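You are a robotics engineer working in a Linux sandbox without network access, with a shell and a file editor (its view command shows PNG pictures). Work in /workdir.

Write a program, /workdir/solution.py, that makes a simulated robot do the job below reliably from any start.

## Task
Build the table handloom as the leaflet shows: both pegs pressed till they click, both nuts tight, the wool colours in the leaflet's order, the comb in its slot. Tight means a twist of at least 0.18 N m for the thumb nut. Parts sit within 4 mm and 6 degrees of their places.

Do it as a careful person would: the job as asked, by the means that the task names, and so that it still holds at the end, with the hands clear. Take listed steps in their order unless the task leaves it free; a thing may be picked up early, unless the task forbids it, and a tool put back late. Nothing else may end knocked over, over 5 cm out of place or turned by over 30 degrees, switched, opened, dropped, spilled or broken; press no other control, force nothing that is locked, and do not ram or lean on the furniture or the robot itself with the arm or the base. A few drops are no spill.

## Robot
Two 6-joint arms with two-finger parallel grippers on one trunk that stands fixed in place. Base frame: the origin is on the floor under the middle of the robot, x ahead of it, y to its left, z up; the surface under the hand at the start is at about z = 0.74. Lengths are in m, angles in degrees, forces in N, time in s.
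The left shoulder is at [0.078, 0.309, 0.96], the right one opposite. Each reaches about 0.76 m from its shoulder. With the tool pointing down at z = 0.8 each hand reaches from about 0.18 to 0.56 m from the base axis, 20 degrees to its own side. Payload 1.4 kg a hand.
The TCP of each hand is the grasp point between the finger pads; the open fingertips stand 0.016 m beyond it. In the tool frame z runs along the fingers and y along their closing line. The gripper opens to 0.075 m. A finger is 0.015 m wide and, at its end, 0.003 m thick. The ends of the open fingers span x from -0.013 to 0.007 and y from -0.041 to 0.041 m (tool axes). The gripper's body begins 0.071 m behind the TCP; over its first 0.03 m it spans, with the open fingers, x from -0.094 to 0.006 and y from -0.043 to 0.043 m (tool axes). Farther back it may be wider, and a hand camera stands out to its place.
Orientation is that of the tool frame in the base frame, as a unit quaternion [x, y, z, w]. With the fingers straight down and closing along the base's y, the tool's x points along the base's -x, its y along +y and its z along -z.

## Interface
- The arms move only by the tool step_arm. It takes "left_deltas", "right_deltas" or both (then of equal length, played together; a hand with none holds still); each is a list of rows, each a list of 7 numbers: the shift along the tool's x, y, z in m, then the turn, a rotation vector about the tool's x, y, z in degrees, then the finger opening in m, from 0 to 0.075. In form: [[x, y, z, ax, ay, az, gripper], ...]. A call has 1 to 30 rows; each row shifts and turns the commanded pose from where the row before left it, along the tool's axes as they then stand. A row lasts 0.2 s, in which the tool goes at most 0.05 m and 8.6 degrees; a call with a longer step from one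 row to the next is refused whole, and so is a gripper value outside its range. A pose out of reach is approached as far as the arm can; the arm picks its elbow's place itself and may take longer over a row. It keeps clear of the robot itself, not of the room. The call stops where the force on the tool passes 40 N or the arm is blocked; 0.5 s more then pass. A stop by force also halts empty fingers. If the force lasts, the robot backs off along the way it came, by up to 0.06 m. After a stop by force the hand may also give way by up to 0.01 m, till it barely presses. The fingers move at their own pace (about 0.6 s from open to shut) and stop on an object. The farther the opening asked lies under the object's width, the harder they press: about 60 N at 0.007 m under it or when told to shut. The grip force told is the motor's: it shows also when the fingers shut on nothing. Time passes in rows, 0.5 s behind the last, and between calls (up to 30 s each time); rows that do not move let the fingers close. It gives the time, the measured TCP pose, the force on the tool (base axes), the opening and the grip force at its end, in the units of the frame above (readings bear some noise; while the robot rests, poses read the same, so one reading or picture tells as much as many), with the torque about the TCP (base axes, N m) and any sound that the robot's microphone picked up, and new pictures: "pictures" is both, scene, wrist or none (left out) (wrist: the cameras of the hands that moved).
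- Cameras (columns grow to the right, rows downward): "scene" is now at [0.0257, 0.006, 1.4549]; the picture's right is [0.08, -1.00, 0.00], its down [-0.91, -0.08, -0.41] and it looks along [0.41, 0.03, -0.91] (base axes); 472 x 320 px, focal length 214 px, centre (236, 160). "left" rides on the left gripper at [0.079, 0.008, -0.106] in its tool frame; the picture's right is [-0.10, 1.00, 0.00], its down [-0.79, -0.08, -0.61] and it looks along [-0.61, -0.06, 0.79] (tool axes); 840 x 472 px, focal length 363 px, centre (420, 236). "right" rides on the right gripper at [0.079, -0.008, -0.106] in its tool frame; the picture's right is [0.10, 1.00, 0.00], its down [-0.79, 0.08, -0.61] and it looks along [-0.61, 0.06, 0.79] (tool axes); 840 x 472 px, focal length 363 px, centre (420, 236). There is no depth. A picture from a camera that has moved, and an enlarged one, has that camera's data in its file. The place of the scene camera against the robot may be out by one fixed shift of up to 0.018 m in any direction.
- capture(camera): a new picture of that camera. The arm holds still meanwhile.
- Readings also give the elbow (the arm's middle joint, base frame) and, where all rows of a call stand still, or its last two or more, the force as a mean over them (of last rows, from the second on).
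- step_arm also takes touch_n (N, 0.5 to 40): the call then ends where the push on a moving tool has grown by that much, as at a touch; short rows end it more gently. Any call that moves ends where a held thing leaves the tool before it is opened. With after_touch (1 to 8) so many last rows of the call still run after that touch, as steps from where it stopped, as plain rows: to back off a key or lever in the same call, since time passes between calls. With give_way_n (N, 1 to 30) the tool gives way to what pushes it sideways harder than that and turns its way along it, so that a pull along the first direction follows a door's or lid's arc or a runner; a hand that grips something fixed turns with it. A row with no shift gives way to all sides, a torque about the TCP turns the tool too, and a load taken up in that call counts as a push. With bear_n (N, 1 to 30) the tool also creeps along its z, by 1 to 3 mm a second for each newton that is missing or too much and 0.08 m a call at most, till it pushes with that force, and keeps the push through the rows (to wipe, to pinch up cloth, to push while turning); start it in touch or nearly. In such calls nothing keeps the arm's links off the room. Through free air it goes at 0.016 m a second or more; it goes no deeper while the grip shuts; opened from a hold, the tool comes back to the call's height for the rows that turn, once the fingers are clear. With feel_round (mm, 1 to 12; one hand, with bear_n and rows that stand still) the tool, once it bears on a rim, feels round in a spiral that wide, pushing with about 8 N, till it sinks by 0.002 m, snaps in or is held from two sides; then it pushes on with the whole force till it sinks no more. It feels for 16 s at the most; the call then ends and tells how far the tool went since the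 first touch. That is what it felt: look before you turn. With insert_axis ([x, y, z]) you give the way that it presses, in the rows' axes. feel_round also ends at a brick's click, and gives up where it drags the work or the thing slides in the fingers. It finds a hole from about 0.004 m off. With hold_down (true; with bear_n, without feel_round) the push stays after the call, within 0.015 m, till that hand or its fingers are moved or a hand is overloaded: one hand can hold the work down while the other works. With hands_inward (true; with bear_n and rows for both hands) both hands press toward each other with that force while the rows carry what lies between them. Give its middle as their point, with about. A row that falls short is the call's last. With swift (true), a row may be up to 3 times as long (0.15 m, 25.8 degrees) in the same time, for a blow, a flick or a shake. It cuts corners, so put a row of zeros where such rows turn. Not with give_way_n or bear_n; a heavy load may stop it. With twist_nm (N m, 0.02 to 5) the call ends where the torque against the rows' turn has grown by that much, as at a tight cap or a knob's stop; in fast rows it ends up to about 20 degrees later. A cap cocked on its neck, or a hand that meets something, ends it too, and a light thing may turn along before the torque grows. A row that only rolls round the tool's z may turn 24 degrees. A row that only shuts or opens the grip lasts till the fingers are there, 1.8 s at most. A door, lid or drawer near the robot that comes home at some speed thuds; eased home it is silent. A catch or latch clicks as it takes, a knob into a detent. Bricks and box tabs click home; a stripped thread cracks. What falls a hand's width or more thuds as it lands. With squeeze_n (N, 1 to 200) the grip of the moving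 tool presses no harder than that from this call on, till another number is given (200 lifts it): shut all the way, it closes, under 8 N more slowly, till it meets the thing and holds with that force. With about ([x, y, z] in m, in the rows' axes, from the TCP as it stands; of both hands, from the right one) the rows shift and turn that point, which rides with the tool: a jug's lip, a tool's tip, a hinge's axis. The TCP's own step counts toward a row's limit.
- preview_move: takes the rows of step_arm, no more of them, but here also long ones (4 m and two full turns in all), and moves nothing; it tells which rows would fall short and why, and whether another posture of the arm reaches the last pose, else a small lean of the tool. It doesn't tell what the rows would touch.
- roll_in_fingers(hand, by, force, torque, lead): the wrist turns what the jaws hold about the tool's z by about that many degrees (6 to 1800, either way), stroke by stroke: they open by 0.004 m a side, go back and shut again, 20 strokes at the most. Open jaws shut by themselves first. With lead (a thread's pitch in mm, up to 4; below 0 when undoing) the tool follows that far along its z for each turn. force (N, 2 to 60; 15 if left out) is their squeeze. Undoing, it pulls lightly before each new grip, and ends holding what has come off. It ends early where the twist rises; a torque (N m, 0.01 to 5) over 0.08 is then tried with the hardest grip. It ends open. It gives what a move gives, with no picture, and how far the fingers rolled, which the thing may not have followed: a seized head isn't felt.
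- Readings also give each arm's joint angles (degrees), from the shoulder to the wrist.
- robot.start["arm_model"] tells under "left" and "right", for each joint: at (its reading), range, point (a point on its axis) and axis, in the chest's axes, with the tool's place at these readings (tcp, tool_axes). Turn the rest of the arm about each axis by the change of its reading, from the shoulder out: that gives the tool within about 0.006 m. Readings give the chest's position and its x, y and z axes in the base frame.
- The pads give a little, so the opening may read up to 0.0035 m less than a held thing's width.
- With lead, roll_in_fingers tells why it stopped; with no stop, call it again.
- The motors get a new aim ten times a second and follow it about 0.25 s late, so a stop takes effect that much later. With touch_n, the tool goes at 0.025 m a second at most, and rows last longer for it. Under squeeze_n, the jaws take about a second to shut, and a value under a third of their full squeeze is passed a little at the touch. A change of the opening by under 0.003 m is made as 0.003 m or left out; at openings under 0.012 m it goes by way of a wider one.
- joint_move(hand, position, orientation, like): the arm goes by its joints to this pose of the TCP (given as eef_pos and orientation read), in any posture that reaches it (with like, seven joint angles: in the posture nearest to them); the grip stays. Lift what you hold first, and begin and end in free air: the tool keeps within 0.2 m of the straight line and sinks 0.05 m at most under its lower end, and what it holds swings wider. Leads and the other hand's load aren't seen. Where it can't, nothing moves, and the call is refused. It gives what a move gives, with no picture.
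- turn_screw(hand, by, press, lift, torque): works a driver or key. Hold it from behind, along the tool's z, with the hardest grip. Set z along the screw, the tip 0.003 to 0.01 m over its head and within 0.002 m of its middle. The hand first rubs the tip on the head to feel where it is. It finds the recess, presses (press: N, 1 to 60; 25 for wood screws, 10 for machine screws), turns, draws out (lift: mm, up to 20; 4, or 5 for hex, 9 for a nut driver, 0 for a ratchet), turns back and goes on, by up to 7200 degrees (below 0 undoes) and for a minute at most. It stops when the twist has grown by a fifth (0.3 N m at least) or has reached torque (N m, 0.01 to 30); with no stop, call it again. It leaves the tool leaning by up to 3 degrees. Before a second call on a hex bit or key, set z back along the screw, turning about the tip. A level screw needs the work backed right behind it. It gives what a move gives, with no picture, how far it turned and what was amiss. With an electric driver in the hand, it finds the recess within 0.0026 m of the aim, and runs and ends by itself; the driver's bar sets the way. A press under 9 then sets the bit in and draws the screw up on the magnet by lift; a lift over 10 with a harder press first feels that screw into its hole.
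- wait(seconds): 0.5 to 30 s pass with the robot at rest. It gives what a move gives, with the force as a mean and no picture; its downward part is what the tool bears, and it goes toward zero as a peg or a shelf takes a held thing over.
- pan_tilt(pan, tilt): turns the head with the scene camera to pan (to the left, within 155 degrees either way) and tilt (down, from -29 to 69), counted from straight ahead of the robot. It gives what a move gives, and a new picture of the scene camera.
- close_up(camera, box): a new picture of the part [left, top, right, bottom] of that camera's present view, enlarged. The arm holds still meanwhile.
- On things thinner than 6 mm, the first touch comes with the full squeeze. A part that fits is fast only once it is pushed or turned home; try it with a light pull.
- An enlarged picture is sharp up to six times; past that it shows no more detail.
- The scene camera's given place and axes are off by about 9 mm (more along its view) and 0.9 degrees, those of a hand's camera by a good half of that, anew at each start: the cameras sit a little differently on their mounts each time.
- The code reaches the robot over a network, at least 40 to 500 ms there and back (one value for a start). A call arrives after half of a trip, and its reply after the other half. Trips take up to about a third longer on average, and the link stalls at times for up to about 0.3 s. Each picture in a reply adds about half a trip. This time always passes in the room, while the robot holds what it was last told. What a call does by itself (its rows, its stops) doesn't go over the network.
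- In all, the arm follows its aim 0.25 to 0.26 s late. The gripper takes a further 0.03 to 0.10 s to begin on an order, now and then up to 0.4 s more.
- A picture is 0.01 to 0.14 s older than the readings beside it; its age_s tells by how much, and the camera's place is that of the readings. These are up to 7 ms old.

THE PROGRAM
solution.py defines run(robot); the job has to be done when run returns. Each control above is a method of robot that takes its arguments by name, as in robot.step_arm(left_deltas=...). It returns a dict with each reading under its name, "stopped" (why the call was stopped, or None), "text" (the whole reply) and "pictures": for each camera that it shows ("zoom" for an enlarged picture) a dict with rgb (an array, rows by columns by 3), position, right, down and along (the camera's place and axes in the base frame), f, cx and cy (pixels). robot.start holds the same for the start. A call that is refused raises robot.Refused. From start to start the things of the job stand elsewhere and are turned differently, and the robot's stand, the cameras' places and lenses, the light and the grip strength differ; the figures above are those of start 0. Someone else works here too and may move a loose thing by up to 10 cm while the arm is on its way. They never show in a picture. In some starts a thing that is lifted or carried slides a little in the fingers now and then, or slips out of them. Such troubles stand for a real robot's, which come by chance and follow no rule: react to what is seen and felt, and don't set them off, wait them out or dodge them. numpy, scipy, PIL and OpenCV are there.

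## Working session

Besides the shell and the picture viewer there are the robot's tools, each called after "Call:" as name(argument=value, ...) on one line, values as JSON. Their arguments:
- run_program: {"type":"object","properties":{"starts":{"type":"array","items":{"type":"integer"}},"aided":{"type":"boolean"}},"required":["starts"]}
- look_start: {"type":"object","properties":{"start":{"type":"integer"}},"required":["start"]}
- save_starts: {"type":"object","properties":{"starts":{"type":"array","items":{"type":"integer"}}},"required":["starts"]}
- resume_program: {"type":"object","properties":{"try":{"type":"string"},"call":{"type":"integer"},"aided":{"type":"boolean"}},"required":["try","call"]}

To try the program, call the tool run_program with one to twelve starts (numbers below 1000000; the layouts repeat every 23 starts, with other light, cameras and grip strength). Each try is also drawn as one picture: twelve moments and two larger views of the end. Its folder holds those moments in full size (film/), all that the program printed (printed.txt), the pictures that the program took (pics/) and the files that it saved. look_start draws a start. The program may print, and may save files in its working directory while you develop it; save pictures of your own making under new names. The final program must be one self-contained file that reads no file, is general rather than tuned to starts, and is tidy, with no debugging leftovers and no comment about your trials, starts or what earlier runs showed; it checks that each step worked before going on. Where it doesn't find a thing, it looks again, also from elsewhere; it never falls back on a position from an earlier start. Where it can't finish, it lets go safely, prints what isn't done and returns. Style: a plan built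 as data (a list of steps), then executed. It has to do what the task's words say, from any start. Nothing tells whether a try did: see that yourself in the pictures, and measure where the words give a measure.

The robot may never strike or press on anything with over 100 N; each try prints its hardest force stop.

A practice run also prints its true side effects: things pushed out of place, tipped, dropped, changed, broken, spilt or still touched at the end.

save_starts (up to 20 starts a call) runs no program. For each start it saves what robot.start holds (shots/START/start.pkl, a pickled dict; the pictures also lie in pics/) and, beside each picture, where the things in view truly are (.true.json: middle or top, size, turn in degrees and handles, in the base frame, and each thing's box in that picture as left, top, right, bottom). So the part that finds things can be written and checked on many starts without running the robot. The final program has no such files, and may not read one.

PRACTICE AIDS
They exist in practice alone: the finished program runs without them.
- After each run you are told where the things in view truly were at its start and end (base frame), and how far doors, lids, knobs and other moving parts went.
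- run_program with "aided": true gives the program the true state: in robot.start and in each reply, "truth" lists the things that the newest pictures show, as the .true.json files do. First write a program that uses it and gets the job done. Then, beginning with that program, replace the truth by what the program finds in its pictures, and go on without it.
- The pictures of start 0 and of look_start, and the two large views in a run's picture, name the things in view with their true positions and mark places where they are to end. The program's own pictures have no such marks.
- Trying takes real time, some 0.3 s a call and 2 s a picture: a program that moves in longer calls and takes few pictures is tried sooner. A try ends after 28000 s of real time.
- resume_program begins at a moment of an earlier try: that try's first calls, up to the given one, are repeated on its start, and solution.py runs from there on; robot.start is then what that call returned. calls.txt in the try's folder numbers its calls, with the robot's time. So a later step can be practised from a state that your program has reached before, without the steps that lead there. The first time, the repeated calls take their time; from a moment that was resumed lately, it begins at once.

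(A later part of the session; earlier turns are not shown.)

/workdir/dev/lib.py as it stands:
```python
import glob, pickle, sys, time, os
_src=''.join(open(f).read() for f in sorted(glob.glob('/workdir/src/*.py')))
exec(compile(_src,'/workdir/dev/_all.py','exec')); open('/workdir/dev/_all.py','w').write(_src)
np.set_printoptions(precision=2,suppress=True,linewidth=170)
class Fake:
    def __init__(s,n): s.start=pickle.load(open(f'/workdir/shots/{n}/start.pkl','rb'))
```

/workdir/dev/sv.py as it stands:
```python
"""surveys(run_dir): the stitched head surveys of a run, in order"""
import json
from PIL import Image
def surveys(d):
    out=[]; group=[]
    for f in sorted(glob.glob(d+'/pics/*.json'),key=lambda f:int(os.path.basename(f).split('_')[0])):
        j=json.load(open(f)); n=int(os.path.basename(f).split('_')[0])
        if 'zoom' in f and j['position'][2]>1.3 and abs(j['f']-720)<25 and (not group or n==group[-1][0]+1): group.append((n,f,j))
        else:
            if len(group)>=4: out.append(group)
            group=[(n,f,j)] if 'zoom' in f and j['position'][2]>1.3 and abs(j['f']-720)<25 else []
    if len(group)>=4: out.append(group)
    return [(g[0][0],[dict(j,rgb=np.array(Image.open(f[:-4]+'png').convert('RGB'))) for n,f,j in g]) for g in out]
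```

View /workdir/runs/064_start713007/film.png

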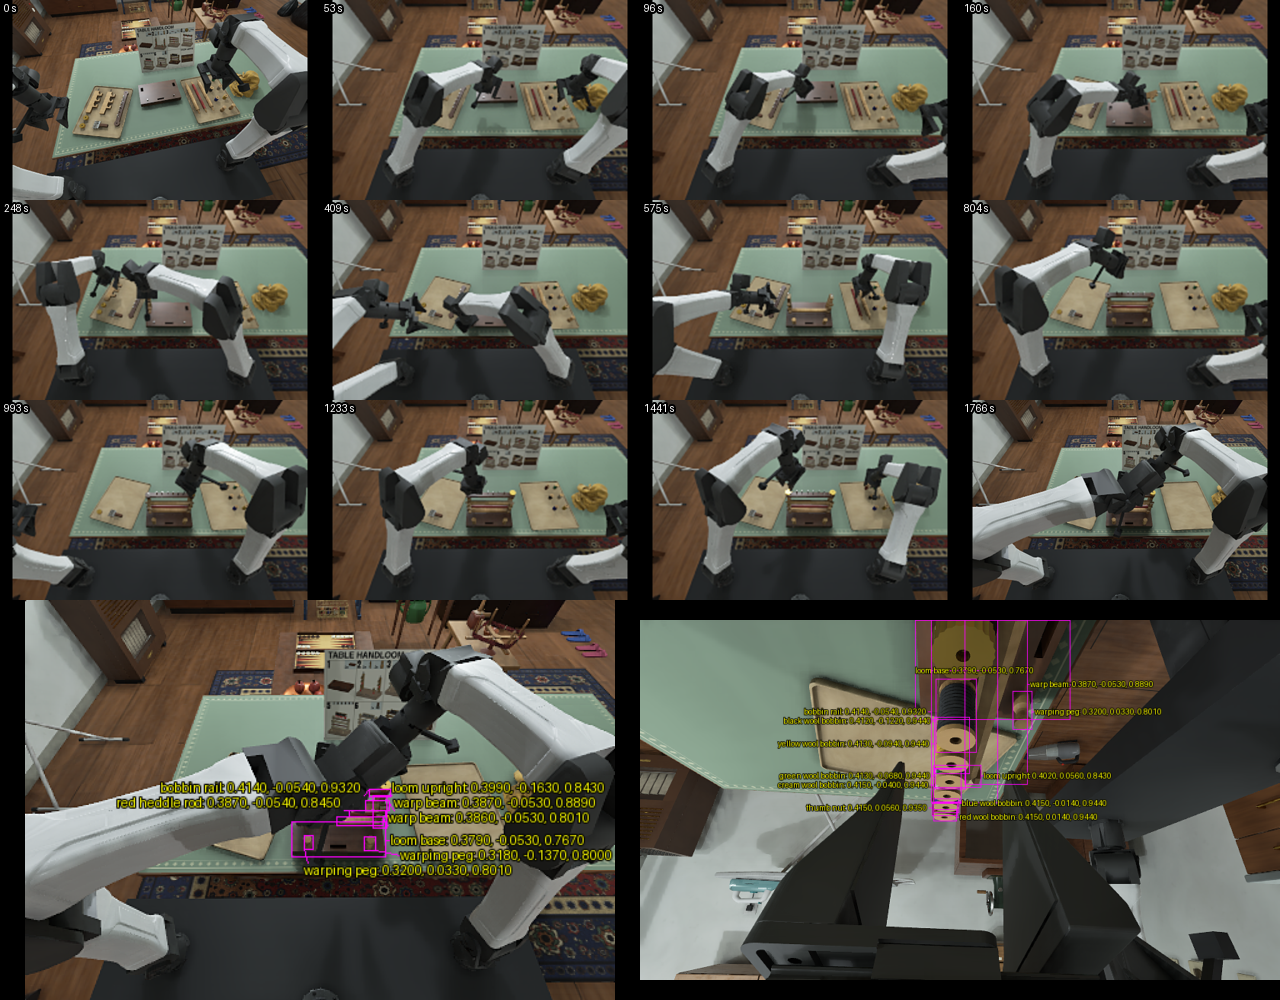

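```bash
cd /workdir && ls runs/064_start713007/pics | sort -n | tail -n 30 | tr '\n' ' '; echo; sed -n 1225,1323p runs/064_start713007/calls.txt | awk '{printf "%s:%s:%s  ", $1,$2,$4}'; echo; cat dev/ev.py; free -m; nproc
```

```text
1365_zoom.json 1365_zoom.png 1366_right.json 1366_right.png 1367_zoom.json 1367_zoom.png 1369_zoom.json 1369_zoom.png 1370_right.json 1370_right.png 1371_zoom.json 1371_zoom.png 1373_zoom.json 1373_zoom.png 1374_right.json 1374_right.png 1375_zoom.json 1375_zoom.png 1378_zoom.json 1378_zoom.png 1379_right.json 1379_right.png 1380_zoom.json 1380_zoom.png 1384_zoom.json 1384_zoom.png 1385_right.json 1385_right.png 1386_zoom.json 1386_zoom.png 
1225:1682.3:capture  1226:1682.4:close_up  1227:1683.7:step_arm  1228:1683.8:capture  1229:1684.8:step_arm  1230:1686.0:step_arm  1231:1686.8:step_arm  1232:1688.1:step_arm  1233:1689.5:step_arm  1234:1689.6:capture  1235:1690.6:preview_move  1236:1697.2:step_arm  1237:1699.7:step_arm  1238:1700.1:preview_move  1239:1700.9:step_arm  1240:1701.0:close_up  1241:1701.1:capture  1242:1701.2:close_up  1243:1703.2:step_arm  1244:1703.3:close_up  1245:1703.4:capture  1246:1703.5:close_up  1247:1704.6:close_up  1248:1704.7:capture  1249:1704.8:close_up  1250:1706.6:step_arm  1251:1706.7:close_up  1252:1706.8:capture  1253:1706.9:close_up  1254:1709.3:step_arm  1255:1709.4:close_up  1256:1709.5:capture  1257:1709.6:close_up  1258:1711.6:step_arm  1259:1712.8:step_arm  1260:1712.9:close_up  1261:1713.0:capture  1262:1713.1:close_up  1263:1715.7:step_arm  1264:1717.0:step_arm  1265:1718.4:step_arm  1266:1718.5:close_up  1267:1718.6:capture  1268:1718.7:close_up  1269:1720.1:preview_move  1270:1726.7:step_arm  1271:1728.3:step_arm  1272:1729.1:step_arm  1273:1729.2:capture  1274:1729.3:close_up  1275:1730.5:step_arm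  1276:1730.6:capture  1277:1731.7:step_arm  1278:1732.5:step_arm  1279:1733.7:step_arm  1280:1734.5:step_arm  1281:1735.2:step_arm  1282:1736.6:step_arm  1283:1738.0:step_arm  1284:1738.0:capture  1285:1738.7:preview_move  1286:1745.2:step_arm  1287:1745.7:preview_move  1288:1746.5:step_arm  1289:1746.5:close_up  1290:1746.6:capture  1291:1746.7:close_up  1292:1748.7:step_arm  1293:1748.8:close_up  1294:1748.9:capture  1295:1749.0:close_up  1296:1749.9:close_up  1297:1750.0:capture  1298:1750.1:close_up  1299:1751.7:step_arm  1300:1752.4:step_arm  1301:1753.2:step_arm  1302:1753.3:close_up  1303:1753.4:capture  1304:1753.5:close_up  1305:1755.2:step_arm  1306:1755.2:close_up  1307:1755.3:capture  1308:1755.4:close_up  1309:1757.8:step_arm  1310:1757.9:close_up  1311:1758.0:capture  1312:1758.1:close_up  1313:1760.2:step_arm  1314:1761.4:step_arm  1315:1761.4:close_up  1316:1761.5:capture  1317:1761.7:close_up  1318:1763.3:step_arm  1319:1764.7:step_arm  1320:1766.0:step_arm  1321:1766.2:close_up  1322:1766.3:capture  1323:1766.4:close_up  
import glob,json,re,os,sys,numpy as np
from PIL import Image,ImageDraw
S={}; exec(open('dev/final_v1.py').read(),S)
exec(open('dev/sv.py').read())
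ev=[(a.split(':')[0],int(a.split(':')[1])) for a in sys.argv[1:]]
out=Image.new('RGB',(1700,350*len(ev)))
for i,(r,n) in enumerate(ev):
    d='runs/'+r
    num=lambda f:int(os.path.basename(f).split('_')[0])
    fs=sorted(glob.glob(d+'/pics/*.png'),key=num)
    sv=dict(surveys(d)); key=min(sv,key=lambda k:abs(k-n))
    im=Image.fromarray(S['stitch'](sv[key])['rgb']); s=min(1050/im.width,350/im.height)
    out.paste(im.resize((int(im.width*s),int(im.height*s))),(0,i*350))
    for k,f in enumerate([f for f in fs if num(f)<n][-4:]):
        a=Image.open(f).convert('RGB'); a.thumbnail((318,174)); ImageDraw.Draw(a).text((3,3),f[5:],fill='yellow'); out.paste(a,(1060+k//2*320,i*350+k%2*175))
out.save('tmp_ev.png')
               total        used        free      shared  buff/cache   available
Mem:            3984         463        3104          13         712        3521
Swap:              0           0           0
2
```

```bash
cd /workdir && cat src/90_plan.py && cat src/80_builder.py
```

```text
# ---------------------------------------------------------------- the plan

LEFT, RIGHT = 1, -1
WOOLS = ['red', 'blue', 'cream', 'green', 'yellow', 'black']   # the leaflet's order, from left to right
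TRIES = 8

# The parts, in the order in which they are looked for: what is most easily told from the rest comes first.
KIT = [('base',), ('heddle',), *[('bobbin', colour) for colour in ('red', 'blue', 'green', 'yellow', 'black', 'cream')],
       *[(kind,) for kind in ('beam', 'beam', 'rail', 'upright', 'upright', 'comb', 'nut', 'nut', 'peg', 'peg')]]

PLAN = [
    ('take_stock',), ('know_hands',), ('draw_base',),
    ('stand_upright', LEFT), ('stand_upright', RIGHT),
    ('press_peg', LEFT), ('press_peg', RIGHT),
    ('hang_rod', 'beam', 0), ('hang_rod', 'heddle', 1), ('hang_rod', 'beam', 2),
    ('lay_rail',),
    ('set_nut', RIGHT), ('tighten_nut', RIGHT), ('set_nut', LEFT), ('tighten_nut', LEFT),
    *[('set_bobbin', colour, pin) for pin, colour in enumerate(WOOLS)],
    ('slot_comb',),
    ('inspect',),
]


def run(robot):
    builder = Builder(robot, KIT)
    for nth, step in enumerate(PLAN):
        try:
            builder.carry_out(*step)
        except Exception as trouble:
            builder.stand_down()
            print(f'Stopped: {trouble}. Not done:', *(' '.join(map(str, rest)) + ';' for rest in PLAN[nth:]))
            return
    print('The loom is built.')
# ---------------------------------------------------------------- the steps

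class Builder(Fitter):
    """The steps of the job. A side is 1 for left and -1 for right."""

    def know_hands(self):
        for arm in self.arms:
            self.know_hand(arm)
        if self.lost:
            self.search()

    # The base

    def parking(self):
        """A pose for the base on bare cloth, square to the robot and near enough for both hands to work from above."""
        survey, base, step = self.survey, self.base, .003
        grid, back = survey.grid(step, TABLE), inv(self.base.T)
        under = base.shape.hides(apply(back, grid.reshape(-1, 3) + UP * .001), (back @ self.head.T)[:3, 3], .008)
        free = cv2.medianBlur((survey.cloth(grid) | under.reshape(grid.shape[:2])).astype(np.uint8), 5)
        nearest = min(part.middle[0] for part in self.known)
        for margin in (.025, .012, .004):
            size = (2 * (np.array([.078 + .012, .132 + margin]) / step).astype(int) + 1)
            spots = grid[(cv2.erode(free, np.ones(size, np.uint8), borderValue=0) > 0) & (grid[..., 0] > max(nearest, .375))]
            if len(spots) and spots[:, 0].min() < .47:
                return shift(*spots[np.argmin(spots[:, 0] + .4 * np.abs(spots[:, 1]))])
        raise Trouble('there is no room for the base within reach')

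    def pin_grips(self, end):
        """Grips on the base's two pins that both hands can keep on its way to that pose."""
        grips = []
        for arm in self.arms:
            stations = [Station(self, self.base, [T], [], self.PLAY, .3) for T in (self.base.T, end)]
            pin = Grips.at([((PEG_X, arm.sign * PEG_Y, .048), ROUND, .0078, 0)]).off_floor(self.base.T, TABLE + DECK)
            skin = arm.gripper(.03).skin
            pin = pin[np.flatnonzero((arm.sign * (pin.G[:, 1] @ np.c_[skin, np.ones(len(skin))].T)).min(1) > .015)]
            grips.append(stations[1].best(arm, pin, stations[0], 4.)[1])
        return grips

    def both(self, paths):
        """Moves both hands at once, through as many poses each."""
        reply = run_rows(self.robot, **{arm.side + '_deltas': arm.rows([arm.reading_for(T) for T in path], .05, 8.5)
                                        for arm, path in zip(self.arms, paths)})
        for arm in self.arms:
            arm.after(reply)
        for arm in self.arms:
            self.check(arm, reply)

    def slide_base(self, goal):
        """With a hand on each pin, slides the base to the goal, and eases off again."""
        base = self.base
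        holds, aim = [inv(base.T) @ arm.T for arm in self.arms], base.T
        for _ in range(3):
            way = gap(base.T, goal) * (1, 1, 0, 0, 0, 1)
            if norm(way[:2]) > .004 or abs(way[5]) > .02:
                path = between(aim, nudge(aim, way), .012, 2)[:30]
                self.both([[T @ G for T in path] for G in holds])
                left, right = (apply(arm.T @ inv(G), (PEG_X, arm.sign * PEG_Y, 0)) for arm, G in zip(self.arms, holds))
                x, y, _ = left - right
                base.lay(shift(*(left + right)[:2] / 2, TABLE) @ turn('z', np.degrees(np.arctan2(-x, y))) @ shift(-PEG_X), 3, 2)
                aim = path[-1]
        self.both([[nudge(aim @ G, gap(aim @ G, arm.T) * k) for k in (.3, .6, .9)] for arm, G in zip(self.arms, holds)])

    def draw_base(self):
        """Brings the base to where both hands reach all of the loom."""
        base, goal = self.base, self.parking()
        for _ in range(5):
            way = gap(base.T, goal) * (1, 1, 0, 0, 0, 1)
            if norm(way[:2]) < .015 and abs(way[5]) < .09:
                return
            for share in (1, .6, .3):
                end = nudge(base.T, way * share)
                grips = self.pin_grips(end)
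                if all(grips):
                    break
            else:
                raise Trouble('the base cannot be reached')
            for arm, grip in zip(self.arms, grips):
                self.reach(arm, base, grip)
                self.pinch(arm, base, grip, 30)
            self.slide_base(end)
            for arm in self.arms:
                self.let_go(arm, base)
            if not self.look([arm.lens.view() for arm in self.arms], base):
                raise Missing(base)
            base.lay(base.T, 1, .7)
        raise Trouble('the base does not come along')

    # The parts

    def span(self, point):
        """The pose of something that reaches from this point of one upright to that of the other."""
        left, right = (apply(self.placed['upright', side].T, point) for side in (1, -1))
        y = unit(left - right)
        x = unit(np.cross(y, UP))
        return pose(np.c_[x, y, np.cross(x, y)], (left + right) / 2)

    def stand_upright(self, side):
        part, place = self.loose('upright'), lambda: self.base.T @ shift(POST_X, side * POST_Y, FOOT)
        with self.placing(('upright', side), part, place, [(0, 0, .045)]) as goal:
            self.insert(part, goal, DECK - FOOT)
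            self.lower(part, goal, (2, 4, 7))

    def press_peg(self, side):
        part, place = self.loose('peg'), lambda: self.base.T @ shift(PEG_X, side * PEG_Y, DECK)
        with self.placing(('peg', side), part, place, [(0, 0, .035)], upright=10) as goal:
            self.insert(part, goal, .018)
            self.lower(part, goal, (4, 8, 14, 20, 28), click=True, slack=.0013)

    def hang_rod(self, kind, level):
        part, place = self.loose(kind), lambda: self.span((SEAT_X, 0, SEATS[level] + .005))
        way = np.array([(-.045, 0, .05), (-.033, 0, .02), (0, 0, .02)])
        with self.placing(('rod', level), part, place, way, focus=(0, .1, 0)) as goal:
            self.align(part, goal, self.base.T[:3, :3] @ way[0], .0015, 2)
            for w in way[1:] @ self.base.T[:3, :3].T:
                self.check(part.carrier, part.carrier.follow([shift(*w) @ goal() @ inv(part.rel)], .008, 2.))
                self.align(part, goal, w, .0009)
            self.lower(part, goal, (1, 2, 3))

    def lay_rail(self):
        part, place = self.loose('rail'), lambda: self.span((0, 0, POST))
        with self.placing(('rail', 0), part, place, [(0, 0, .043)], focus=(0, POST_Y, 0)) as goal:
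            self.insert(part, goal, STUD)
            self.lower(part, goal, (2, 4, 7))

    def nut_seat(self, side):
        return self.placed['upright', side].T @ shift(z=POST + RAIL)

    def set_nut(self, side):
        part, place = self.loose('nut'), lambda: self.nut_seat(side) @ shift(z=THREAD)
        with self.placing(('nut', side), part, place, [(0, 0, .022)]) as goal:
            self.insert(part, goal, STUD - RAIL - THREAD, .004)
            self.lower(part, goal, (1, 2, 4))

    def set_bobbin(self, colour, pin):
        part, rail = self.loose('bobbin', colour), self.placed['rail', 0]
        place = lambda: rail.T @ shift(0, PIN_Y[pin] * np.sign(rail.rel[1, 1]), RAIL)
        with self.placing(('bobbin', pin), part, place, [(0, 0, .032)], drop=.01) as goal:
            self.insert(part, goal, .016)
            self.lower(part, goal, (.5, 1.5, 3), slack=.009)

    def slot_comb(self):
        part, place = self.loose('comb'), lambda: self.base.T @ shift(SLOT_X, 0, DECK - SLOT)
        with self.placing(('comb', 0), part, place, [(0, 0, SLOT + .018)]) as goal:
            self.insert(part, goal, SLOT)
            self.work_in(part, goal, SPINE)
            self.lower(part, goal, (1.5, 3, 6))

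    # Turning a nut

    def nut_grip(self, arm, nut, seat):
        """A grip from which the hand can turn the nut, and by how many degrees."""
        grips = Grips.at([((0, 0, .019), ROUND, .0292, 0)], [(.002, 0)])
        for stroke in (96, 64, 40):
            way = [shift(z=THREAD) @ seat @ turn('z', -a) @ inv(seat) for a in np.linspace(0, stroke, 4)]
            grip = Station(self, nut, [seat], way, .012, 12).best(arm, grips, limit=4.)[1]
            if grip:
                return grip.G[0], stroke
        raise Trouble('the nut cannot be reached')

    def wring(self, arm, hand):
        """Turns the snug nut on with a hard grip, little by little, and tells whether its twist has become high enough."""
        idle, twists = arm.torque[2], [0.]
        arm.grip(0., squeeze_n=60)
        for degrees in range(3, 52, 3):
            arm.send(arm.rows([arm.reading_for(hand(degrees))], .02, 1.5) + arm.still(2))
            twists.append(arm.torque[2] - idle)
            if min(twists[-2:]) > 2 * TIGHT:
                break
        arm.follow([arm.T], free=False)
        return sorted(twists)[-2] > 1.6 * TIGHT

    def tighten_nut(self, side):
        """Runs the nut down its stud stroke by stroke, then tightens it."""
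        nut, arm, seat = self.placed['nut', side], self.arms[side < 0], lambda: self.nut_seat(side)
        G, stroke = self.nut_grip(arm, nut, seat())
        hand = lambda degrees: seat() @ shift(z=height) @ turn('z', -degrees) @ G
        height, angles, snug = gap(seat(), nut.T)[2], np.arange(8, stroke + 1, 8), False
        self.focus, arm.opening = seat()[:3, 3], .041
        self.travel(self.other(arm), self.other(arm).home)
        self.travel(arm, hand(0) @ shift(z=-BACK))
        nut.put(self.base, nut.T, (.4, .4, 1), (.4, .4, 0))
        self.offset(nut, seat)
        arm.settle(hand(0) @ shift(z=-BACK / 2), .001, 3)
        arm.exit = [hand(0) @ shift(z=-BACK)]
        for nth in range(int(360 / stroke * 10)):
            self.check(arm, arm.settle(hand(0), .001, 2))
            if snug or nth % 3 == 0:
                height = max(self.offset(nut, seat)[2], 0)
                arm.settle(hand(0), .001, 2)
            if snug and height < .4 * THREAD and self.wring(arm, hand):
                nut.put(self.base, nut.T, 0, 0)
                return self.let_go(arm, nut)
            # till the thread has caught, the nut is pressed down lightly as it turns
            pushes = 3 * (height > THREAD - .0006) * np.sin(np.pi * angles / stroke) ** 2
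            path = [arm.pressing(hand(a), nut.T[:3, 3], -UP * push) for a, push in zip(angles, pushes)]
            if not snug:
                arm.opening = 0.
                snug = bool(arm.send(arm.still(2) + arm.rows(path, .02, 8.5) + arm.still(), squeeze_n=20, twist_nm=.15)['stopped'])
                height = max(height - PITCH * stroke / 360, 0)
            else:
                snug = False
            turned = angle((inv(seat()) @ arm.T @ inv(G))[:3, 0], X)
            arm.opening = .041
            arm.send(arm.still() + arm.rows([arm.reading_for(hand(a)) for a in [*angles[angles < turned][::-1], 0]], .02, 8.5))
        raise Trouble('the nut does not come tight')

    # After a trouble, and at the end

    def still_holds(self, arm):
        """Whether the part is in the fingers. If it has moved in them, it is sought anew, and if it cannot be made out, put down."""
        part = arm.held
        leeway = part.leeway
        for factor in (1, 2, 3.5):
            part.leeway = leeway * factor
            seen = self.look([arm.lens.view(), self.head.view(part.points, .04)], part)
            part.leeway = leeway
            if seen:
                return True
        return False

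    def free_hand(self, arm):
        """Draws the hand back from where it was working, with its part if it still has that."""
        part = arm.held
        if part:
            arm.send(arm.still(4))
        if part and not arm.holding:
            arm.held, arm.grasped = None, 0.
            part.lose()
        elif arm.grasped and not part:
            self.let_go(arm, self.base)
        if not arm.held and arm.opening == 0:
            arm.grip(min(arm.width + .012, .075))
        arm.follow([arm.T] + arm.exit, .008, 3., free=False)
        arm.exit = []

    def recover(self, trouble):
        """Frees the hands and finds out anew where things are, so that the step can be tried again."""
        self.troubles += 1
        if self.job and not self.over_goal(*self.job):
            self.job = None
        for arm in self.arms:
            self.free_hand(arm)
        missed = getattr(trouble, 'part', None)
        for arm in self.arms:
            if arm.held and missed is not self.base and self.still_holds(arm):
                return self.travel(self.other(arm), self.other(arm).home)
            if arm.held:
                self.put_away(arm.held)
        if self.base.rel is None or self.job and self.confirm():
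            return
        if missed and missed is not self.base and not missed.fitted:
            missed.lose()
        self.job = None
        self.search()

    def inspect(self):
        """With the hands clear, looks whether all parts are still in their places."""
        for arm in self.arms:
            self.travel(arm, arm.home)
        match = self.match([self.head.view(np.vstack([part.points for part in self.placed.values()]))])
        for part in self.placed.values():
            if match.misses(part, .3):
                raise Trouble(f'the {part.name} has left its place')

    def stand_down(self):
        """Puts down what the hands hold, and takes them out of the way."""
        for arm in self.arms:
                self.free_hand(arm)
                if arm.held:
                    self.put_away(arm.held)
        for arm in self.arms:
                if not arm.held:
                    self.travel(arm, arm.home)

    def carry_out(self, step, *arguments):
        """Does one step of the plan, trying again after a trouble."""
        count = len(self.placed)
        for tries_left in range(TRIES, 0, -1):
            try:
                return getattr(self, step)(*arguments)
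            except Exception as trouble:
                if tries_left == 1:
                    raise
                    self.recover(trouble)
            if len(self.placed) > count:
                return
```

```bash
cd /workdir && cat dev/dry.py && cat src/65_grips.py
```

```text
"""kinematic dry run of the whole plan on saved surveys"""
exec(open('/workdir/dev/lib.py').read())
import traceback
class Dry:
    class Refused(Exception): pass
    def __init__(s,n):
        s.start=pickle.load(open(f'/workdir/shots/{n}/start.pkl','rb')); s.d=pickle.load(open(f'/workdir/runs/009_start{n}/survey.pkl','rb'))
        s.T={k:pose(Rotation.from_quat(s.start[k+'_orientation']).as_matrix(),s.start[k+'_eef_pos']) for k in('left','right')}
        s.w=dict(left=.075,right=.075); s.floor=dict(left=0.02,right=0.02); s.rows=0; s.bad=0
    def reply(s):
        r=dict(stopped=None,text='heard: snap')
        for k in s.T: r.update({k+'_eef_pos':s.T[k][:3,3],k+'_orientation':Rotation.from_matrix(s.T[k][:3,:3]).as_quat(),k+'_gripper_width':s.w[k],k+'_ft_force':[0,0,0],k+'_torque':[0,0,0]})
        return r
    def step_arm(s,**kw):
        assert len({len(v) for k,v in kw.items() if 'deltas' in k})==1
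        for k in s.T:
            rows=kw.get(k+'_deltas',[]); assert len(rows)<=30
            for row in rows:
                assert norm(row[:3])<=.05 and norm(row[3:6])<=8.6 and 0<=row[6]<=.075,row
                s.T[k]=s.T[k]@pose(rot(np.radians(row[3:6])),row[:3]); s.w[k]=row[6] or s.floor[k]; s.rows+=1
                kin=s.b.arms[k=='right'].kin; q=kin.angles(s.T[k])
                if np.isnan(q).any() or (q<kin.limits[:,0]).any() or (q>kin.limits[:,1]).any(): s.bad+=1
        return s.reply()
    def preview_move(s,**kw):
        assert all(len(v)<=30 for v in kw.values()); return dict(text='every row is in reach')
    def pan_tilt(s,**kw): return dict(pictures=dict(scene=s.d['full']))
class M:
    def share(s,p,l=None): return 100,1.
    def misses(s,*a): return False
_S=Survey.__init__
KINDS=dict(stand_upright='upright',press_peg='peg',lay_rail='rail',set_nut='nut',set_bobbin='bobbin',slot_comb='comb')
def fall(b,step,notes,rng):
    b.fell=None; kind=step[1] if step[0]=='hang_rod' else KINDS.get(step[0])
    if not kind: return
    part=b.loose(kind,step[1] if kind=='bobbin' else None); rests=RESTS[kind][1]
    for _ in range(300):
        i=rng.integers(len(rests)) if kind not in SMALL else rng.integers(1,len(rests))
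        spot=part.middle+(b.base.middle-part.middle)*rng.uniform(0,1)+rng.normal(size=3)*.04
        L=apply(inv(b.base.T),spot); spot[2]=TABLE+(DECK if abs(L[0])<.078 and abs(L[1])<.132 else 0)+.0005
        R=rests[i][0]; x,y,_=apply(R,part.shape.middle)
        T=shift(*spot)@turn('z',rng.uniform(0,360))@shift(-x,-y,-apply(R,part.shape.skin)[:,2].min())@R
        if spot[0]>b.edge+.02 and Obstacles(b.fixtures(part)).clearance([(part.shape,T)])>0:
            b.fell=part,part.T; part.lay(T); notes.append('[%d %d,%d%s]'%(i,*apply(inv(b.base.T),spot)[:2]*1000,'D'*int(spot[2]>TABLE+.01))); return
def dry(n,seed=None):
    r=Dry(n); cache=f'/workdir/dev/dry{n}.pkl'
    Survey.__init__=lambda s,lens,view=None:_S(s,lens,View(stitch(r.d['tiles'])))
    b=r.b=Builder(r,KIT); Lens.view=lambda *a:None; b.look=lambda *a:M()
    if os.path.exists(cache):
        find=Survey.find; known=pickle.load(open(cache,'rb'))
        Survey.find=lambda s,part,*a:part.lay(known[b.parts.index(part)]); b.take_stock(); Survey.find=find
    else:
        b.take_stock(); pickle.dump([p.T for p in b.parts],open(cache,'wb'))
    for arm in b.arms: arm.opening=.075
    for p in b.parts: p.T0=p.T
    pinch=b.pinch
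    def p2(arm,part,grip,force=60):
        r.floor[arm.side]=grip.widths[0]-.001; pinch(arm,part,grip,force); notes.append('%s%d'%(arm.side[0],angle(arm.T[:3,2],-UP)))
    b.pinch=p2
    Arm.pressing=lambda s,T,p,f:s.reading_for(T)
    watch=b.watch
    def w2(arm,focus,eye,coming):
        notes.append('@%d'%angle(coming[-1][:3,2],-UP)); watch(arm,focus,eye,coming); notes.append('w%d'%(100*norm(arm.lens.T[:3,3]-b.focus)))
    b.watch=w2
    def tighten(side):
        nut,arm=b.placed['nut',side],b.arms[side<0]; seat=b.nut_seat(side); G,stroke=b.nut_grip(arm,nut,seat); arm.opening=.041
        b.travel(b.other(arm),b.other(arm).home); b.travel(arm,shift(z=THREAD)@seat@G@shift(z=-BACK)); notes.append('%d/%d'%(angle(G[:3,2],-UP),stroke)); nut.put(b.base,seat,0,0)
    b.tighten_nut=tighten
    route=b.route
    def r2(arm,goal):
        t=time.time(); p=route(arm,goal); t=time.time()-t
        if t>3 or p is None or len(p)>70: notes.append('<%s %ds %s>'%(arm.side[0],t,p and len(p)))
        return p
    b.route=r2
    out=[]; t0=time.time(); rng=np.random.default_rng([n,seed or 0])
    for step in PLAN[2:-1]:
        notes=[]; t=time.time(); bad=r.bad
        try:
            if seed is not None: fall(b,step,notes,rng)
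            getattr(b,step[0])(*step[1:])
        except Trouble as e:
            if seed is not None and b.fell and not b.fell[0].carrier:
                out.append('\n   failed %s %s %s\n'%(step,notes,e)); b.fell[0].lay(b.fell[1]); [p.lay(p.T0) for p in b.parts if p.kind==b.fell[0].kind and not p.fitted]; getattr(b,step[0])(*step[1:]); continue
            out.append('\n   FAILED %s %s %s'%(step,notes,e)); break
        if step[0]=='draw_base': notes.append('%d,%d'%tuple(b.base.T[:2,3]*1000))
        out.append(step[0].split('_')[1][:3]+':'+' '.join(notes)+('(%ds)'%(time.time()-t) if time.time()-t>12 else '')+(' BAD%d'%(r.bad-bad) if r.bad>bad else ''))
    print(n,'%ds'%(time.time()-t0),' | '.join(out),flush=True)
    return b
if __name__=='__main__':
    for n in sys.argv[1:]: dry(*map(int,n.split(':')))
# ---------------------------------------------------------------- grips

ROUND = [rot(UP * a) @ X for a in np.radians(np.arange(0, 180, 15))]
FLATS = [rot(Y * a) @ X for a in np.radians(np.arange(0, 180, 45))]
BACK = .045   # how far a hand stands back from a grip before it goes in and after it lets go

# Where a part may be pinched: the point, the closing lines, the width there, and how much that grip is disliked.
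PINCHES = {
    'upright': [((-.0135, 0, z + .003), [X], .057, .1 * abs(k - 1)) for k, z in enumerate(SEATS)] + [((0, 0, .018), [X], .03, .3)]
               + [((0, 0, z), [Y], .016, abs(z - .11) * 3) for z in (.07, .11, .13, .15)],
    'rail': [((0, y, .007), [X], .0234, abs(y) * 6) for y in (-.054, -.027, 0, .027, .054)]
            + [((0, y, .007), [UP], RAIL, .8) for y in (-.085, .085)],
    'beam': [((0, y, 0), FLATS, .023, abs(y) * 10) for y in (-.085, -.045, 0, .045, .085)],
    'heddle': [((0, y, 0), FLATS, .016, abs(y) * 10) for y in (-.085, -.045, 0, .045, .085)],
    'comb': [((0, 0, z), [X, Y], .018, abs(z - .06) * 10) for z in (.046, .06, .074)] + [((0, 0, .03), [Y], .0435, 0)],
    'nut': [((0, 0, .014), ROUND, .0292, 0), ((0, 0, .007), ROUND, .0292, 1), ((0, 0, .009), [UP], .018, 1)],
    'peg': [((0, 0, .016), ROUND, .022, 0), ((0, 0, .042), ROUND, .022, .6), ((0, 0, .0245), [UP], .049, 1)],
    'bobbin': [((0, 0, z), ROUND, .022, 0) for z in (.004, .032)] + [((0, 0, .018), [UP], .036, 1)],
}
# Pinches at ends and hooks, which a hand can take from more sides: good enough for laying a part somewhere better.
ENDS = {
    'upright': [((0, 0, POST + .015), ROUND, .006, 1.5), ((-.037, 0, SEATS[1] + .003), [UP], .0208, .5)],
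    'rail': [((0, y, .007), ROUND, .032, 1) for y in (-POST_Y, POST_Y)],
    **{kind: [((0, y, 0), [rot(Y * a) @ X for a in np.radians(np.arange(0, 180, 15))], .01, 1) for y in (-.114, .114)]
       for kind in ('beam', 'heddle')},
}
# The turns that leave a part as it is.
HALF = [SAME, turn('z', 180)]
SPUN = [turn('z', a) for a in range(0, 360, 15)]
ROLLED = [T @ turn('y', a) for T in HALF for a in range(0, 360, 45)]
ALIKE = {'upright': [SAME], 'rail': HALF, 'comb': HALF, 'beam': ROLLED, 'heddle': ROLLED, 'nut': SPUN, 'peg': SPUN,
         'bobbin': SPUN + [shift(z=.036) @ turn('x', 180) @ T for T in SPUN]}


class Grips:
    """Ways to hold a part: the tool's poses in its frame, each with the pinched point, the width and a cost."""

    def __init__(self, G, points, widths, costs):
        self.G, self.points, self.widths, self.costs = (np.array(a, float) for a in (G, points, widths, costs))

    @classmethod
    def at(cls, pinches, depths=((.002, 0), (.008, .15))):
        rows = []
        for point, axes, width, cost in pinches:
            for y in [*axes, *-np.array(axes)]:
                for a in np.radians(np.arange(0, 360, 10)):
                    z = rot(y * a) @ unit(np.cross(y, UP if abs(y[2]) < .9 else X))
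                    rows += [(pose(np.c_[np.cross(y, z), y, z], point - z * depth), point, width, cost + extra)
                             for depth, extra in depths]
        return cls(*zip(*rows))

    def __getitem__(self, chosen):
        return Grips(*(a[np.atleast_1d(chosen)] for a in (self.G, self.points, self.widths, self.costs)))

    def __len__(self):
        return len(self.G)

    def shunning(self, failed):
        """The same grips, dearer the more they are like those that have failed."""
        likeness = [np.exp(-np.linalg.norm((self.G - grip.G) * (1, 1, 1, 15), axis=(1, 2))) for grip in failed]
        return Grips(self.G, self.points, self.widths, self.costs + 1.5 * sum(likeness))

    def off_floor(self, lying, floor):
        """Those that suit the part at this pose, raised so that the fingertips clear the floor."""
        T = lying @ self.G
        tips = T[:, 2, 3] + T[:, 2, 2] * .0155 - np.abs(T[:, 2, 0]) * .008 - np.abs(T[:, 2, 1]) * (self.widths / 2 + .012)
        rise = np.maximum(floor + .0025 - tips, 0)
        T[:, 2, 3] += rise
        return Grips(inv(lying) @ T, self.points, self.widths, self.costs + 40 * rise)[np.flatnonzero(rise < .0065)]


class Station:
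    """Where a hand takes or leaves a part: the poses the part may have there, and the moves it makes from there.

    The fingers need that much play round the part, and 'upright' is the cost of a level hand.
    """

    def __init__(self, bench, part, poses, way, play, upright=0.):
        self.part, self.poses, self.way, self.play, self.upright = part, np.array(poses), way, play, upright
        self.rooms = {}
        self.obstacles = Obstacles(bench.fixtures(part))

    def costs(self, arm, grips):
        """How awkward each grip is for the arm, at each pose."""
        T = self.poses @ grips.G[:, None]
        cost = np.where(T[..., 2, 2] < .3, self.upright * (1 + T[..., 2, 2]), np.inf)
        for W, M in [(SAME, SAME), (SAME, shift(z=-BACK))] + [(W, SAME) for W in self.way]:
            good = np.isfinite(cost)
            cost[good] += arm.strain(W @ T[good] @ M) / 2
        good, skin = np.isfinite(cost), arm.gripper(.075).skin
        skin = skin[skin[:, 2] < -.05]
        skin = np.c_[skin, np.ones(len(skin))][ConvexHull(skin).vertices]
        cost[good] += np.where((T[good][:, 2] @ skin.T).min(1) < TABLE + .022, np.inf, 0)
        return cost

    def crowding(self, arm, grip, k):
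        """How hemmed in the hand is with that grip, at the k-th pose: endless if it would touch something."""
        G, width = grip.G[0], grip.widths[0]
        T = self.poses[k] @ G
        key = arm, (T.round(4) + 0).tobytes(), width
        if key not in self.rooms:
            hand = arm.gripper(min(width + self.play, .075))
            room = .012 if arm.held is self.part or clearance(arm.gripper(width + .006), G, self.part.shape, SAME) > 0 else 0
            for U in [T, T @ shift(z=-BACK / 2), T @ shift(z=-BACK)] + [W @ T for W in self.way]:
                if room > .001:
                    room = self.obstacles.clearance([(hand, U)] + arm.limbs(U)[1:], room, .001)
            self.rooms[key] = (1 - room / .012) ** 2 if room > .001 else np.inf
        return self.rooms[key]

    def ranked(self, arm, grips, costs=None, limit=np.inf):
        """The grips that work here, about the best first: cost, grip and the number of the pose."""
        costs = self.costs(arm, grips) + grips.costs[:, None] if costs is None else costs
        for flat in np.argsort(costs, None)[:min((costs < limit).sum(), 1500)]:
            i, k = np.unravel_index(flat, costs.shape)
            crowding = self.crowding(arm, grips[i], k)
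            if crowding < np.inf:
                yield costs[i, k], crowding, grips[i], k

    def best(self, arm, grips, before=None, limit=np.inf):
        """The best of the grips here, and at the station before if there is one: cost, grip and the number of the pose."""
        costs, best = None, (limit, None, None)
        if before:
            first = before.costs(arm, grips)[:, 0] + grips.costs
            good = np.flatnonzero(np.isfinite(first))
            grips = grips[good]
            costs = self.costs(arm, grips) + first[good, None]
        for cost, crowding, grip, k in self.ranked(arm, grips, costs, limit):
            if cost >= best[0]:
                break
            cost += crowding + (before.crowding(arm, grip, 0) if before else 0)
            if cost < best[0]:
                best = cost, grip, k
        return best
```

```bash
cd /workdir && cat src/70_hands.py
```

```text
# ---------------------------------------------------------------- handling

class Hands(Bench):
    """Takes parts up, passes them from hand to hand and lets them go."""

    PLAY = .02   # how much wider than a part the fingers open to go round it

    def __init__(self, robot, kit):
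        super().__init__(robot, kit)
        self.grips = {kind: Grips.at(pinches) for kind, pinches in PINCHES.items()}
        self.doubted = set()   # the parts that have been missed in passing
        self.troubles = 0

    def opening(self, arm, part, width, T, play):
        """The opening with which the fingers, going to or from T, keep clearest both of the part and of all else."""
        other = self.other(arm)
        obstacles = Obstacles(self.fixtures(part) + [(other.gripper(), other.T)])
        room = lambda w: obstacles.clearance([(arm.gripper(w), T @ shift(z=-back)) for back in (0, BACK)])
        return float(max(np.minimum(width + np.linspace(play, .007, 5), .075), key=lambda w: min((w - width) / 2, room(w) + .002)))

    def reach(self, arm, part, grip):
        """Brings the open fingers round the part, looking on the way whether it and its neighbours are still there."""
        G, other = grip.G[0], self.other(arm)
        arm.opening = self.opening(arm, part, grip.widths[0], part.T @ G, self.PLAY)
        self.travel(arm, part.T @ G @ shift(z=-BACK))
        planned = part.T
        for back in (BACK, BACK / 2):
            arm.settle(part.T @ G @ shift(z=-back), .002, 2)
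            views = [a.lens.view() for a in ([arm, other] if part.carrier else [arm])]
            match = self.look(views + ([self.head.view(part.points, .05)] if back == BACK else []), part)
            if not match:
                raise Missing(part)
            if norm(gap(planned, part.T)[:3]) > .015:
                raise Trouble(f'the {part.name} has been moved')
            for near in set(self.known) - self.doubted - {part}:
                if not near.fitted and match.misses(near, .35, arm.lens):
                    self.doubted.add(near)
                    raise Missing(near)
        arm.settle(part.T @ G @ shift(z=-BACK / 2), .0015, 2)
        goal = part.T @ G
        arm.exit = [goal @ shift(z=-BACK)]
        self.check(arm, arm.follow([goal], .008, 3., free=False))
        if norm(gap(arm.T, goal)[:3]) > .006:
            raise Trouble(f'the fingers do not go round the {part.name}')
        arm.settle(goal, .0015, 2)

    def pinch(self, arm, part, grip, force=60):
        """Shuts the fingers, and makes sure that they have met the part."""
        opening = arm.opening
        arm.grip(0., squeeze_n=force)
        if abs(arm.width - grip.widths[0] + .001) > .004:
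            arm.grip(opening)
            raise Trouble(f'the fingers have not got the {part.name}')
        arm.grasped, arm.exit = arm.width, []

    def take(self, arm, part, grip):
        """Grips the part, which then rides with the hand, centred and squared by the fingers."""
        try:
            self.reach(arm, part, grip)
            self.pinch(arm, part, grip)
        except Trouble as trouble:
            part.failed += [] if isinstance(trouble, Missing) else [grip]
            raise
        rel = inv(arm.T) @ part.T
        point, across = apply(rel, grip.points[0]), rel[:3, :3] @ grip.G[0, :3, 1]
        rel = nudge(rel, np.r_[-point * Y, np.cross(across, Y)], point)
        part.put(arm, arm.T @ rel, (1.5, .4, 1.5), (.8, 2, .8), point * (1, 0, 1))
        part.leeway = np.c_[spread((5, 0, 5), (0, 10, 0), rel[:3, 3] - point * (1, 0, 1)), part.lengthwise(.012)]
        arm.held, part.grip = part, grip

    def pick(self, arm, part, grip):
        part.sources.append(part.foot)
        self.take(arm, part, grip)
        self.check(arm, arm.follow([shift(z=BACK) @ arm.T], .012))
        if not self.look([arm.lens.view()], part):
            raise Missing(part)

    def let_go(self, arm, part):
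        """Opens the fingers as far as there is room, and draws the hand back along them."""
        arm.held, arm.grasped, arm.exit, T = None, 0., [], arm.T
        arm.grip(self.opening(arm, part, arm.width + .001, T, .028))
        self.check(arm, arm.follow([T @ shift(z=-BACK)], .012))

    @staticmethod
    def present_grip(part):
        return Grips([inv(part.rel)], part.grip.points, part.grip.widths, [0])

    def meeting(self, giver, grip, part, offers, space):
        """The best of the offered grips for the other hand to take the part over by: cost, grip and the part's pose.

        The two hands' fingers stay that much space apart.
        """
        taker, rng, best = self.other(giver), np.random.default_rng(self.troubles), (np.inf, None, None)
        first = Obstacles([(giver.gripper(min(grip.widths[0] + play, .075)), grip.G[0] @ shift(z=-back))
                           for play, back in ((0, 0), (self.PLAY, 0), (self.PLAY, BACK))])
        hands = np.tile(SAME, (5000, 1, 1))
        hands[:, :3, :3] = Rotation.random(len(hands), rng).as_matrix()
        hands[:, :3, 3] = rng.uniform((self.edge + .06, -.16, .86), (.54, .16, 1.12), (len(hands), 3))
        strain = giver.strain(hands) + giver.strain(hands @ shift(z=-BACK))
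        poses, strain = hands[strain < 1] @ inv(grip.G[0]), (strain + 4 * (hands[:, 2, 3] - .86))[strain < 1]
        fixtures = Obstacles(self.fixtures(part))
        for cost, offer in offers:
            G, width = offer.G[0], min(offer.widths[0] + self.PLAY, .075)
            if cost >= best[0]:
                break
            if first.clearance([(taker.gripper(width), G @ shift(z=-back)) for back in (0, BACK)], .01, space) < space:
                continue
            total = cost + (strain + taker.strain(poses @ G) + taker.strain(poses @ G @ shift(z=-BACK))) / 2
            for i in np.argsort(total)[:25]:
                if total[i] >= best[0]:
                    break
                a, b = poses[i] @ grip.G[0], poses[i] @ G
                one, two = [(giver.gripper(.075), a)] + giver.limbs(a)[1:], [(taker.gripper(width), b)] + taker.limbs(b)[1:]
                low = min(apply(T, shape.skin)[:, 2].min() for shape, T in one + two)
                if low > TABLE + .06 and min(fixtures.clearance(one + two + [(part.shape, poses[i])], least=.025),
                                             Obstacles(one[1:]).clearance(two), Obstacles(two[1:]).clearance(one)) > .025:
                    best = total[i], offer, poses[i]
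        return best

    def offers(self, arm, part, station):
        """Grips with which this arm could bring the part to the station, the best first."""
        found = itertools.islice(station.ranked(arm, self.grips[part.kind].shunning(part.failed)), 150)
        return sorted(((cost + crowding, grip) for cost, crowding, grip, _ in found), key=lambda f: f[0])

    def hand_over(self, part, station, limit):
        """Passes the part to the other hand, and tells whether there was a way to that costs less than the limit."""
        giver = part.carrier
        taker = self.other(giver)
        offers = self.offers(taker, part, station)
        cost, grip, T = min((self.meeting(giver, self.present_grip(part), part, [(cost + extra, grip) for cost, grip in offers], space)
                             for space, extra in ((.007, 0), (.003, 1))), key=lambda found: found[0])
        if cost < limit:
            self.travel(giver, T @ inv(part.rel))
            self.take(taker, part, grip)
            self.let_go(giver, part)
            if not self.look([arm.lens.view() for arm in self.arms], part):
                raise Missing(part)
        return cost < limit

    def first_grip(self, part, T, station, passing=False, play=PLAY, grips=None):
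        """Cost, arm and grip for picking the part up at T, so that it gets to the station in that hand or by passing it on."""
        source = Station(self, part, [T], [shift(z=BACK)], play)
        grips = (grips or self.grips[part.kind]).shunning(part.failed).off_floor(T, apply(T, part.shape.skin)[:, 2].min())
        best = np.inf, None, None
        for arm in self.arms:
            cost, grip, _ = station.best(arm, grips, source, best[0])
            if grip:
                best = cost, arm, grip
        for arm in self.arms if passing and best[0] > 2.5 else []:
            offers = self.offers(self.other(arm), part, station)
            for cost, crowding, grip, _ in itertools.islice(source.ranked(arm, grips), 25):
                if offers and 1.5 + cost + crowding + offers[0][0] < best[0]:
                    cost += 1.5 + crowding + self.meeting(arm, grip, part, offers, .004 if part.kind in SMALL else .008)[0]
                    if cost < best[0]:
                        best = cost, arm, grip
        return best

    # Setting parts down on the way

    def deck_spots(self):
        return apply(self.base.T, [(-.056, y, DECK) for y in (-.046, .046)])

    def table_spots(self, part):
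        """Where the part has lain before, and places near it where the cloth is bare."""
        grid, size = self.survey.grid(.01, TABLE), int(200 * part.shape.radius) + 3
        bare = cv2.erode(self.survey.cloth(grid).astype(np.uint8), np.ones((size, size), np.uint8), borderValue=0) > 0
        spots = grid[::4, ::4][(bare & (grid[..., 0] > self.edge + .06))[::4, ::4]]
        return [*part.sources[::-1], *spots[np.argsort(np.linalg.norm(spots - part.middle, axis=1))[:14:2]]]

    def lying(self, part, spots, ways=None):
        """The free poses in which the part can be laid on these spots, in so many of the ways that it may lie."""
        poses = []
        for R, period in RESTS[part.kind][1][:ways]:
            x, y, _ = apply(R, part.shape.middle)
            rest = shift(-x, -y, -apply(R, part.shape.skin)[:, 2].min()) @ R
            poses += [shift(*spot) @ T @ rest for spot in spots for T in (SPUN[::2] if period else [SAME])]
        others = Obstacles(self.fixtures(part, self.base))
        return [T for T in poses if others.clearance([(part.shape, T)], .01, .008) > .008]

    def halt(self, part, poses):
        """A station for setting the part down in one of these poses."""
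        return Station(self, part, np.reshape([T @ U for T in poses for U in ALIKE[part.kind][::2]], (-1, 4, 4)), [shift(z=.03)], .012)

    def set_down(self, part, station):
        """Puts the held part down at the station, and tells whether the hand could reach there."""
        arm = part.carrier
        _, grip, k = station.best(arm, self.present_grip(part))
        if grip:
            T = station.poses[k]
            self.travel(arm, shift(z=.03) @ T @ inv(part.rel))
            self.look([arm.lens.view()])
            arm.settle(shift(z=.01) @ T @ inv(part.rel), .0015, 3)
            self.check(arm, arm.follow([shift(z=-.002) @ T @ inv(part.rel)], .004, 2., free=False))
            part.lay(shift(*part.T[:2, 3] - T[:2, 3]) @ T, 3, 3)
            self.let_go(arm, part)
        return bool(grip)

    def put_away(self, part):
        if not any(self.set_down(part, self.halt(part, self.lying(part, self.table_spots(part), ways))) for ways in (1, None)):
            raise Trouble(f'the {part.name} cannot be put down')

    # Getting a part to its station

    def first_move(self, part, T, station):
        """Cost, arm, grip and halt for picking the part up at T. A small part may be stood on the base, to be taken anew."""
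        move = *self.first_grip(part, T, station, part.kind not in SMALL), None
        if part.kind in SMALL and move[0] > 3.5 and not self.stands_on_deck(part, T):
            deck = self.halt(part, self.lying(part, self.deck_spots(), 1))
            move = min(move, (*self.first_grip(part, T, deck), deck), key=lambda m: m[0])
        return move

    def stands_on_deck(self, part, T):
        return any((T @ U)[2, 2] > .9 and norm((T @ U)[:3, 3] - spot) < .015 for U in ALIKE[part.kind] for spot in self.deck_spots())

    def turning_move(self, part, station):
        """The like for a part that lies the wrong way or in a tight place: its halt is to lay it where there is a move from."""
        grips = Grips.at(PINCHES[part.kind] + ENDS.get(part.kind, []))
        first = lambda poses: self.first_grip(part, part.T, self.halt(part, poses), play=.009, grips=grips)
        for spot in [part.foot, *self.table_spots(part), *self.deck_spots()[:2 * (part.kind in SMALL)]]:
            useful = (T for T in self.lying(part, [spot]) if first([T])[0] < 4 and self.first_move(part, T, station)[0] < 5)
            poses = list(itertools.islice(useful, 3))
            if poses:
                return *first(poses), self.halt(part, poses)
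        return np.inf, None, None, None

    def best_move(self, part, station):
        """The first move for a lying part; the more roundabout ways are tried only where the plain ones are poor."""
        moves, small = [self.first_move(part, part.T, station)], part.kind in SMALL
        if small and moves[0][0] > 4:
            moves.append((*self.first_grip(part, part.T, station, True), None))
        if all(move[0] > (5 if small else 9) for move in moves):
            moves.append(self.turning_move(part, station))
        return min(moves, key=lambda move: move[0])

    def fetch(self, part, station):
        """Gets the part into a hand that can bring it to the station, and tells in which of the poses there."""
        for _ in range(5):
            halt = None
            if not part.carrier:
                _, arm, grip, halt = self.best_move(part, station)
                if not grip:
                    break
                self.pick(arm, part, grip)
            cost, _, k = station.best(part.carrier, self.present_grip(part))
            if cost > 4 and (halt and self.set_down(part, halt) or self.hand_over(part, station, cost - 1.5)):
                continue
            if cost < np.inf:
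                return k
            self.put_away(part)
        raise Trouble(f'no hand can bring the {part.name} to its place')
```

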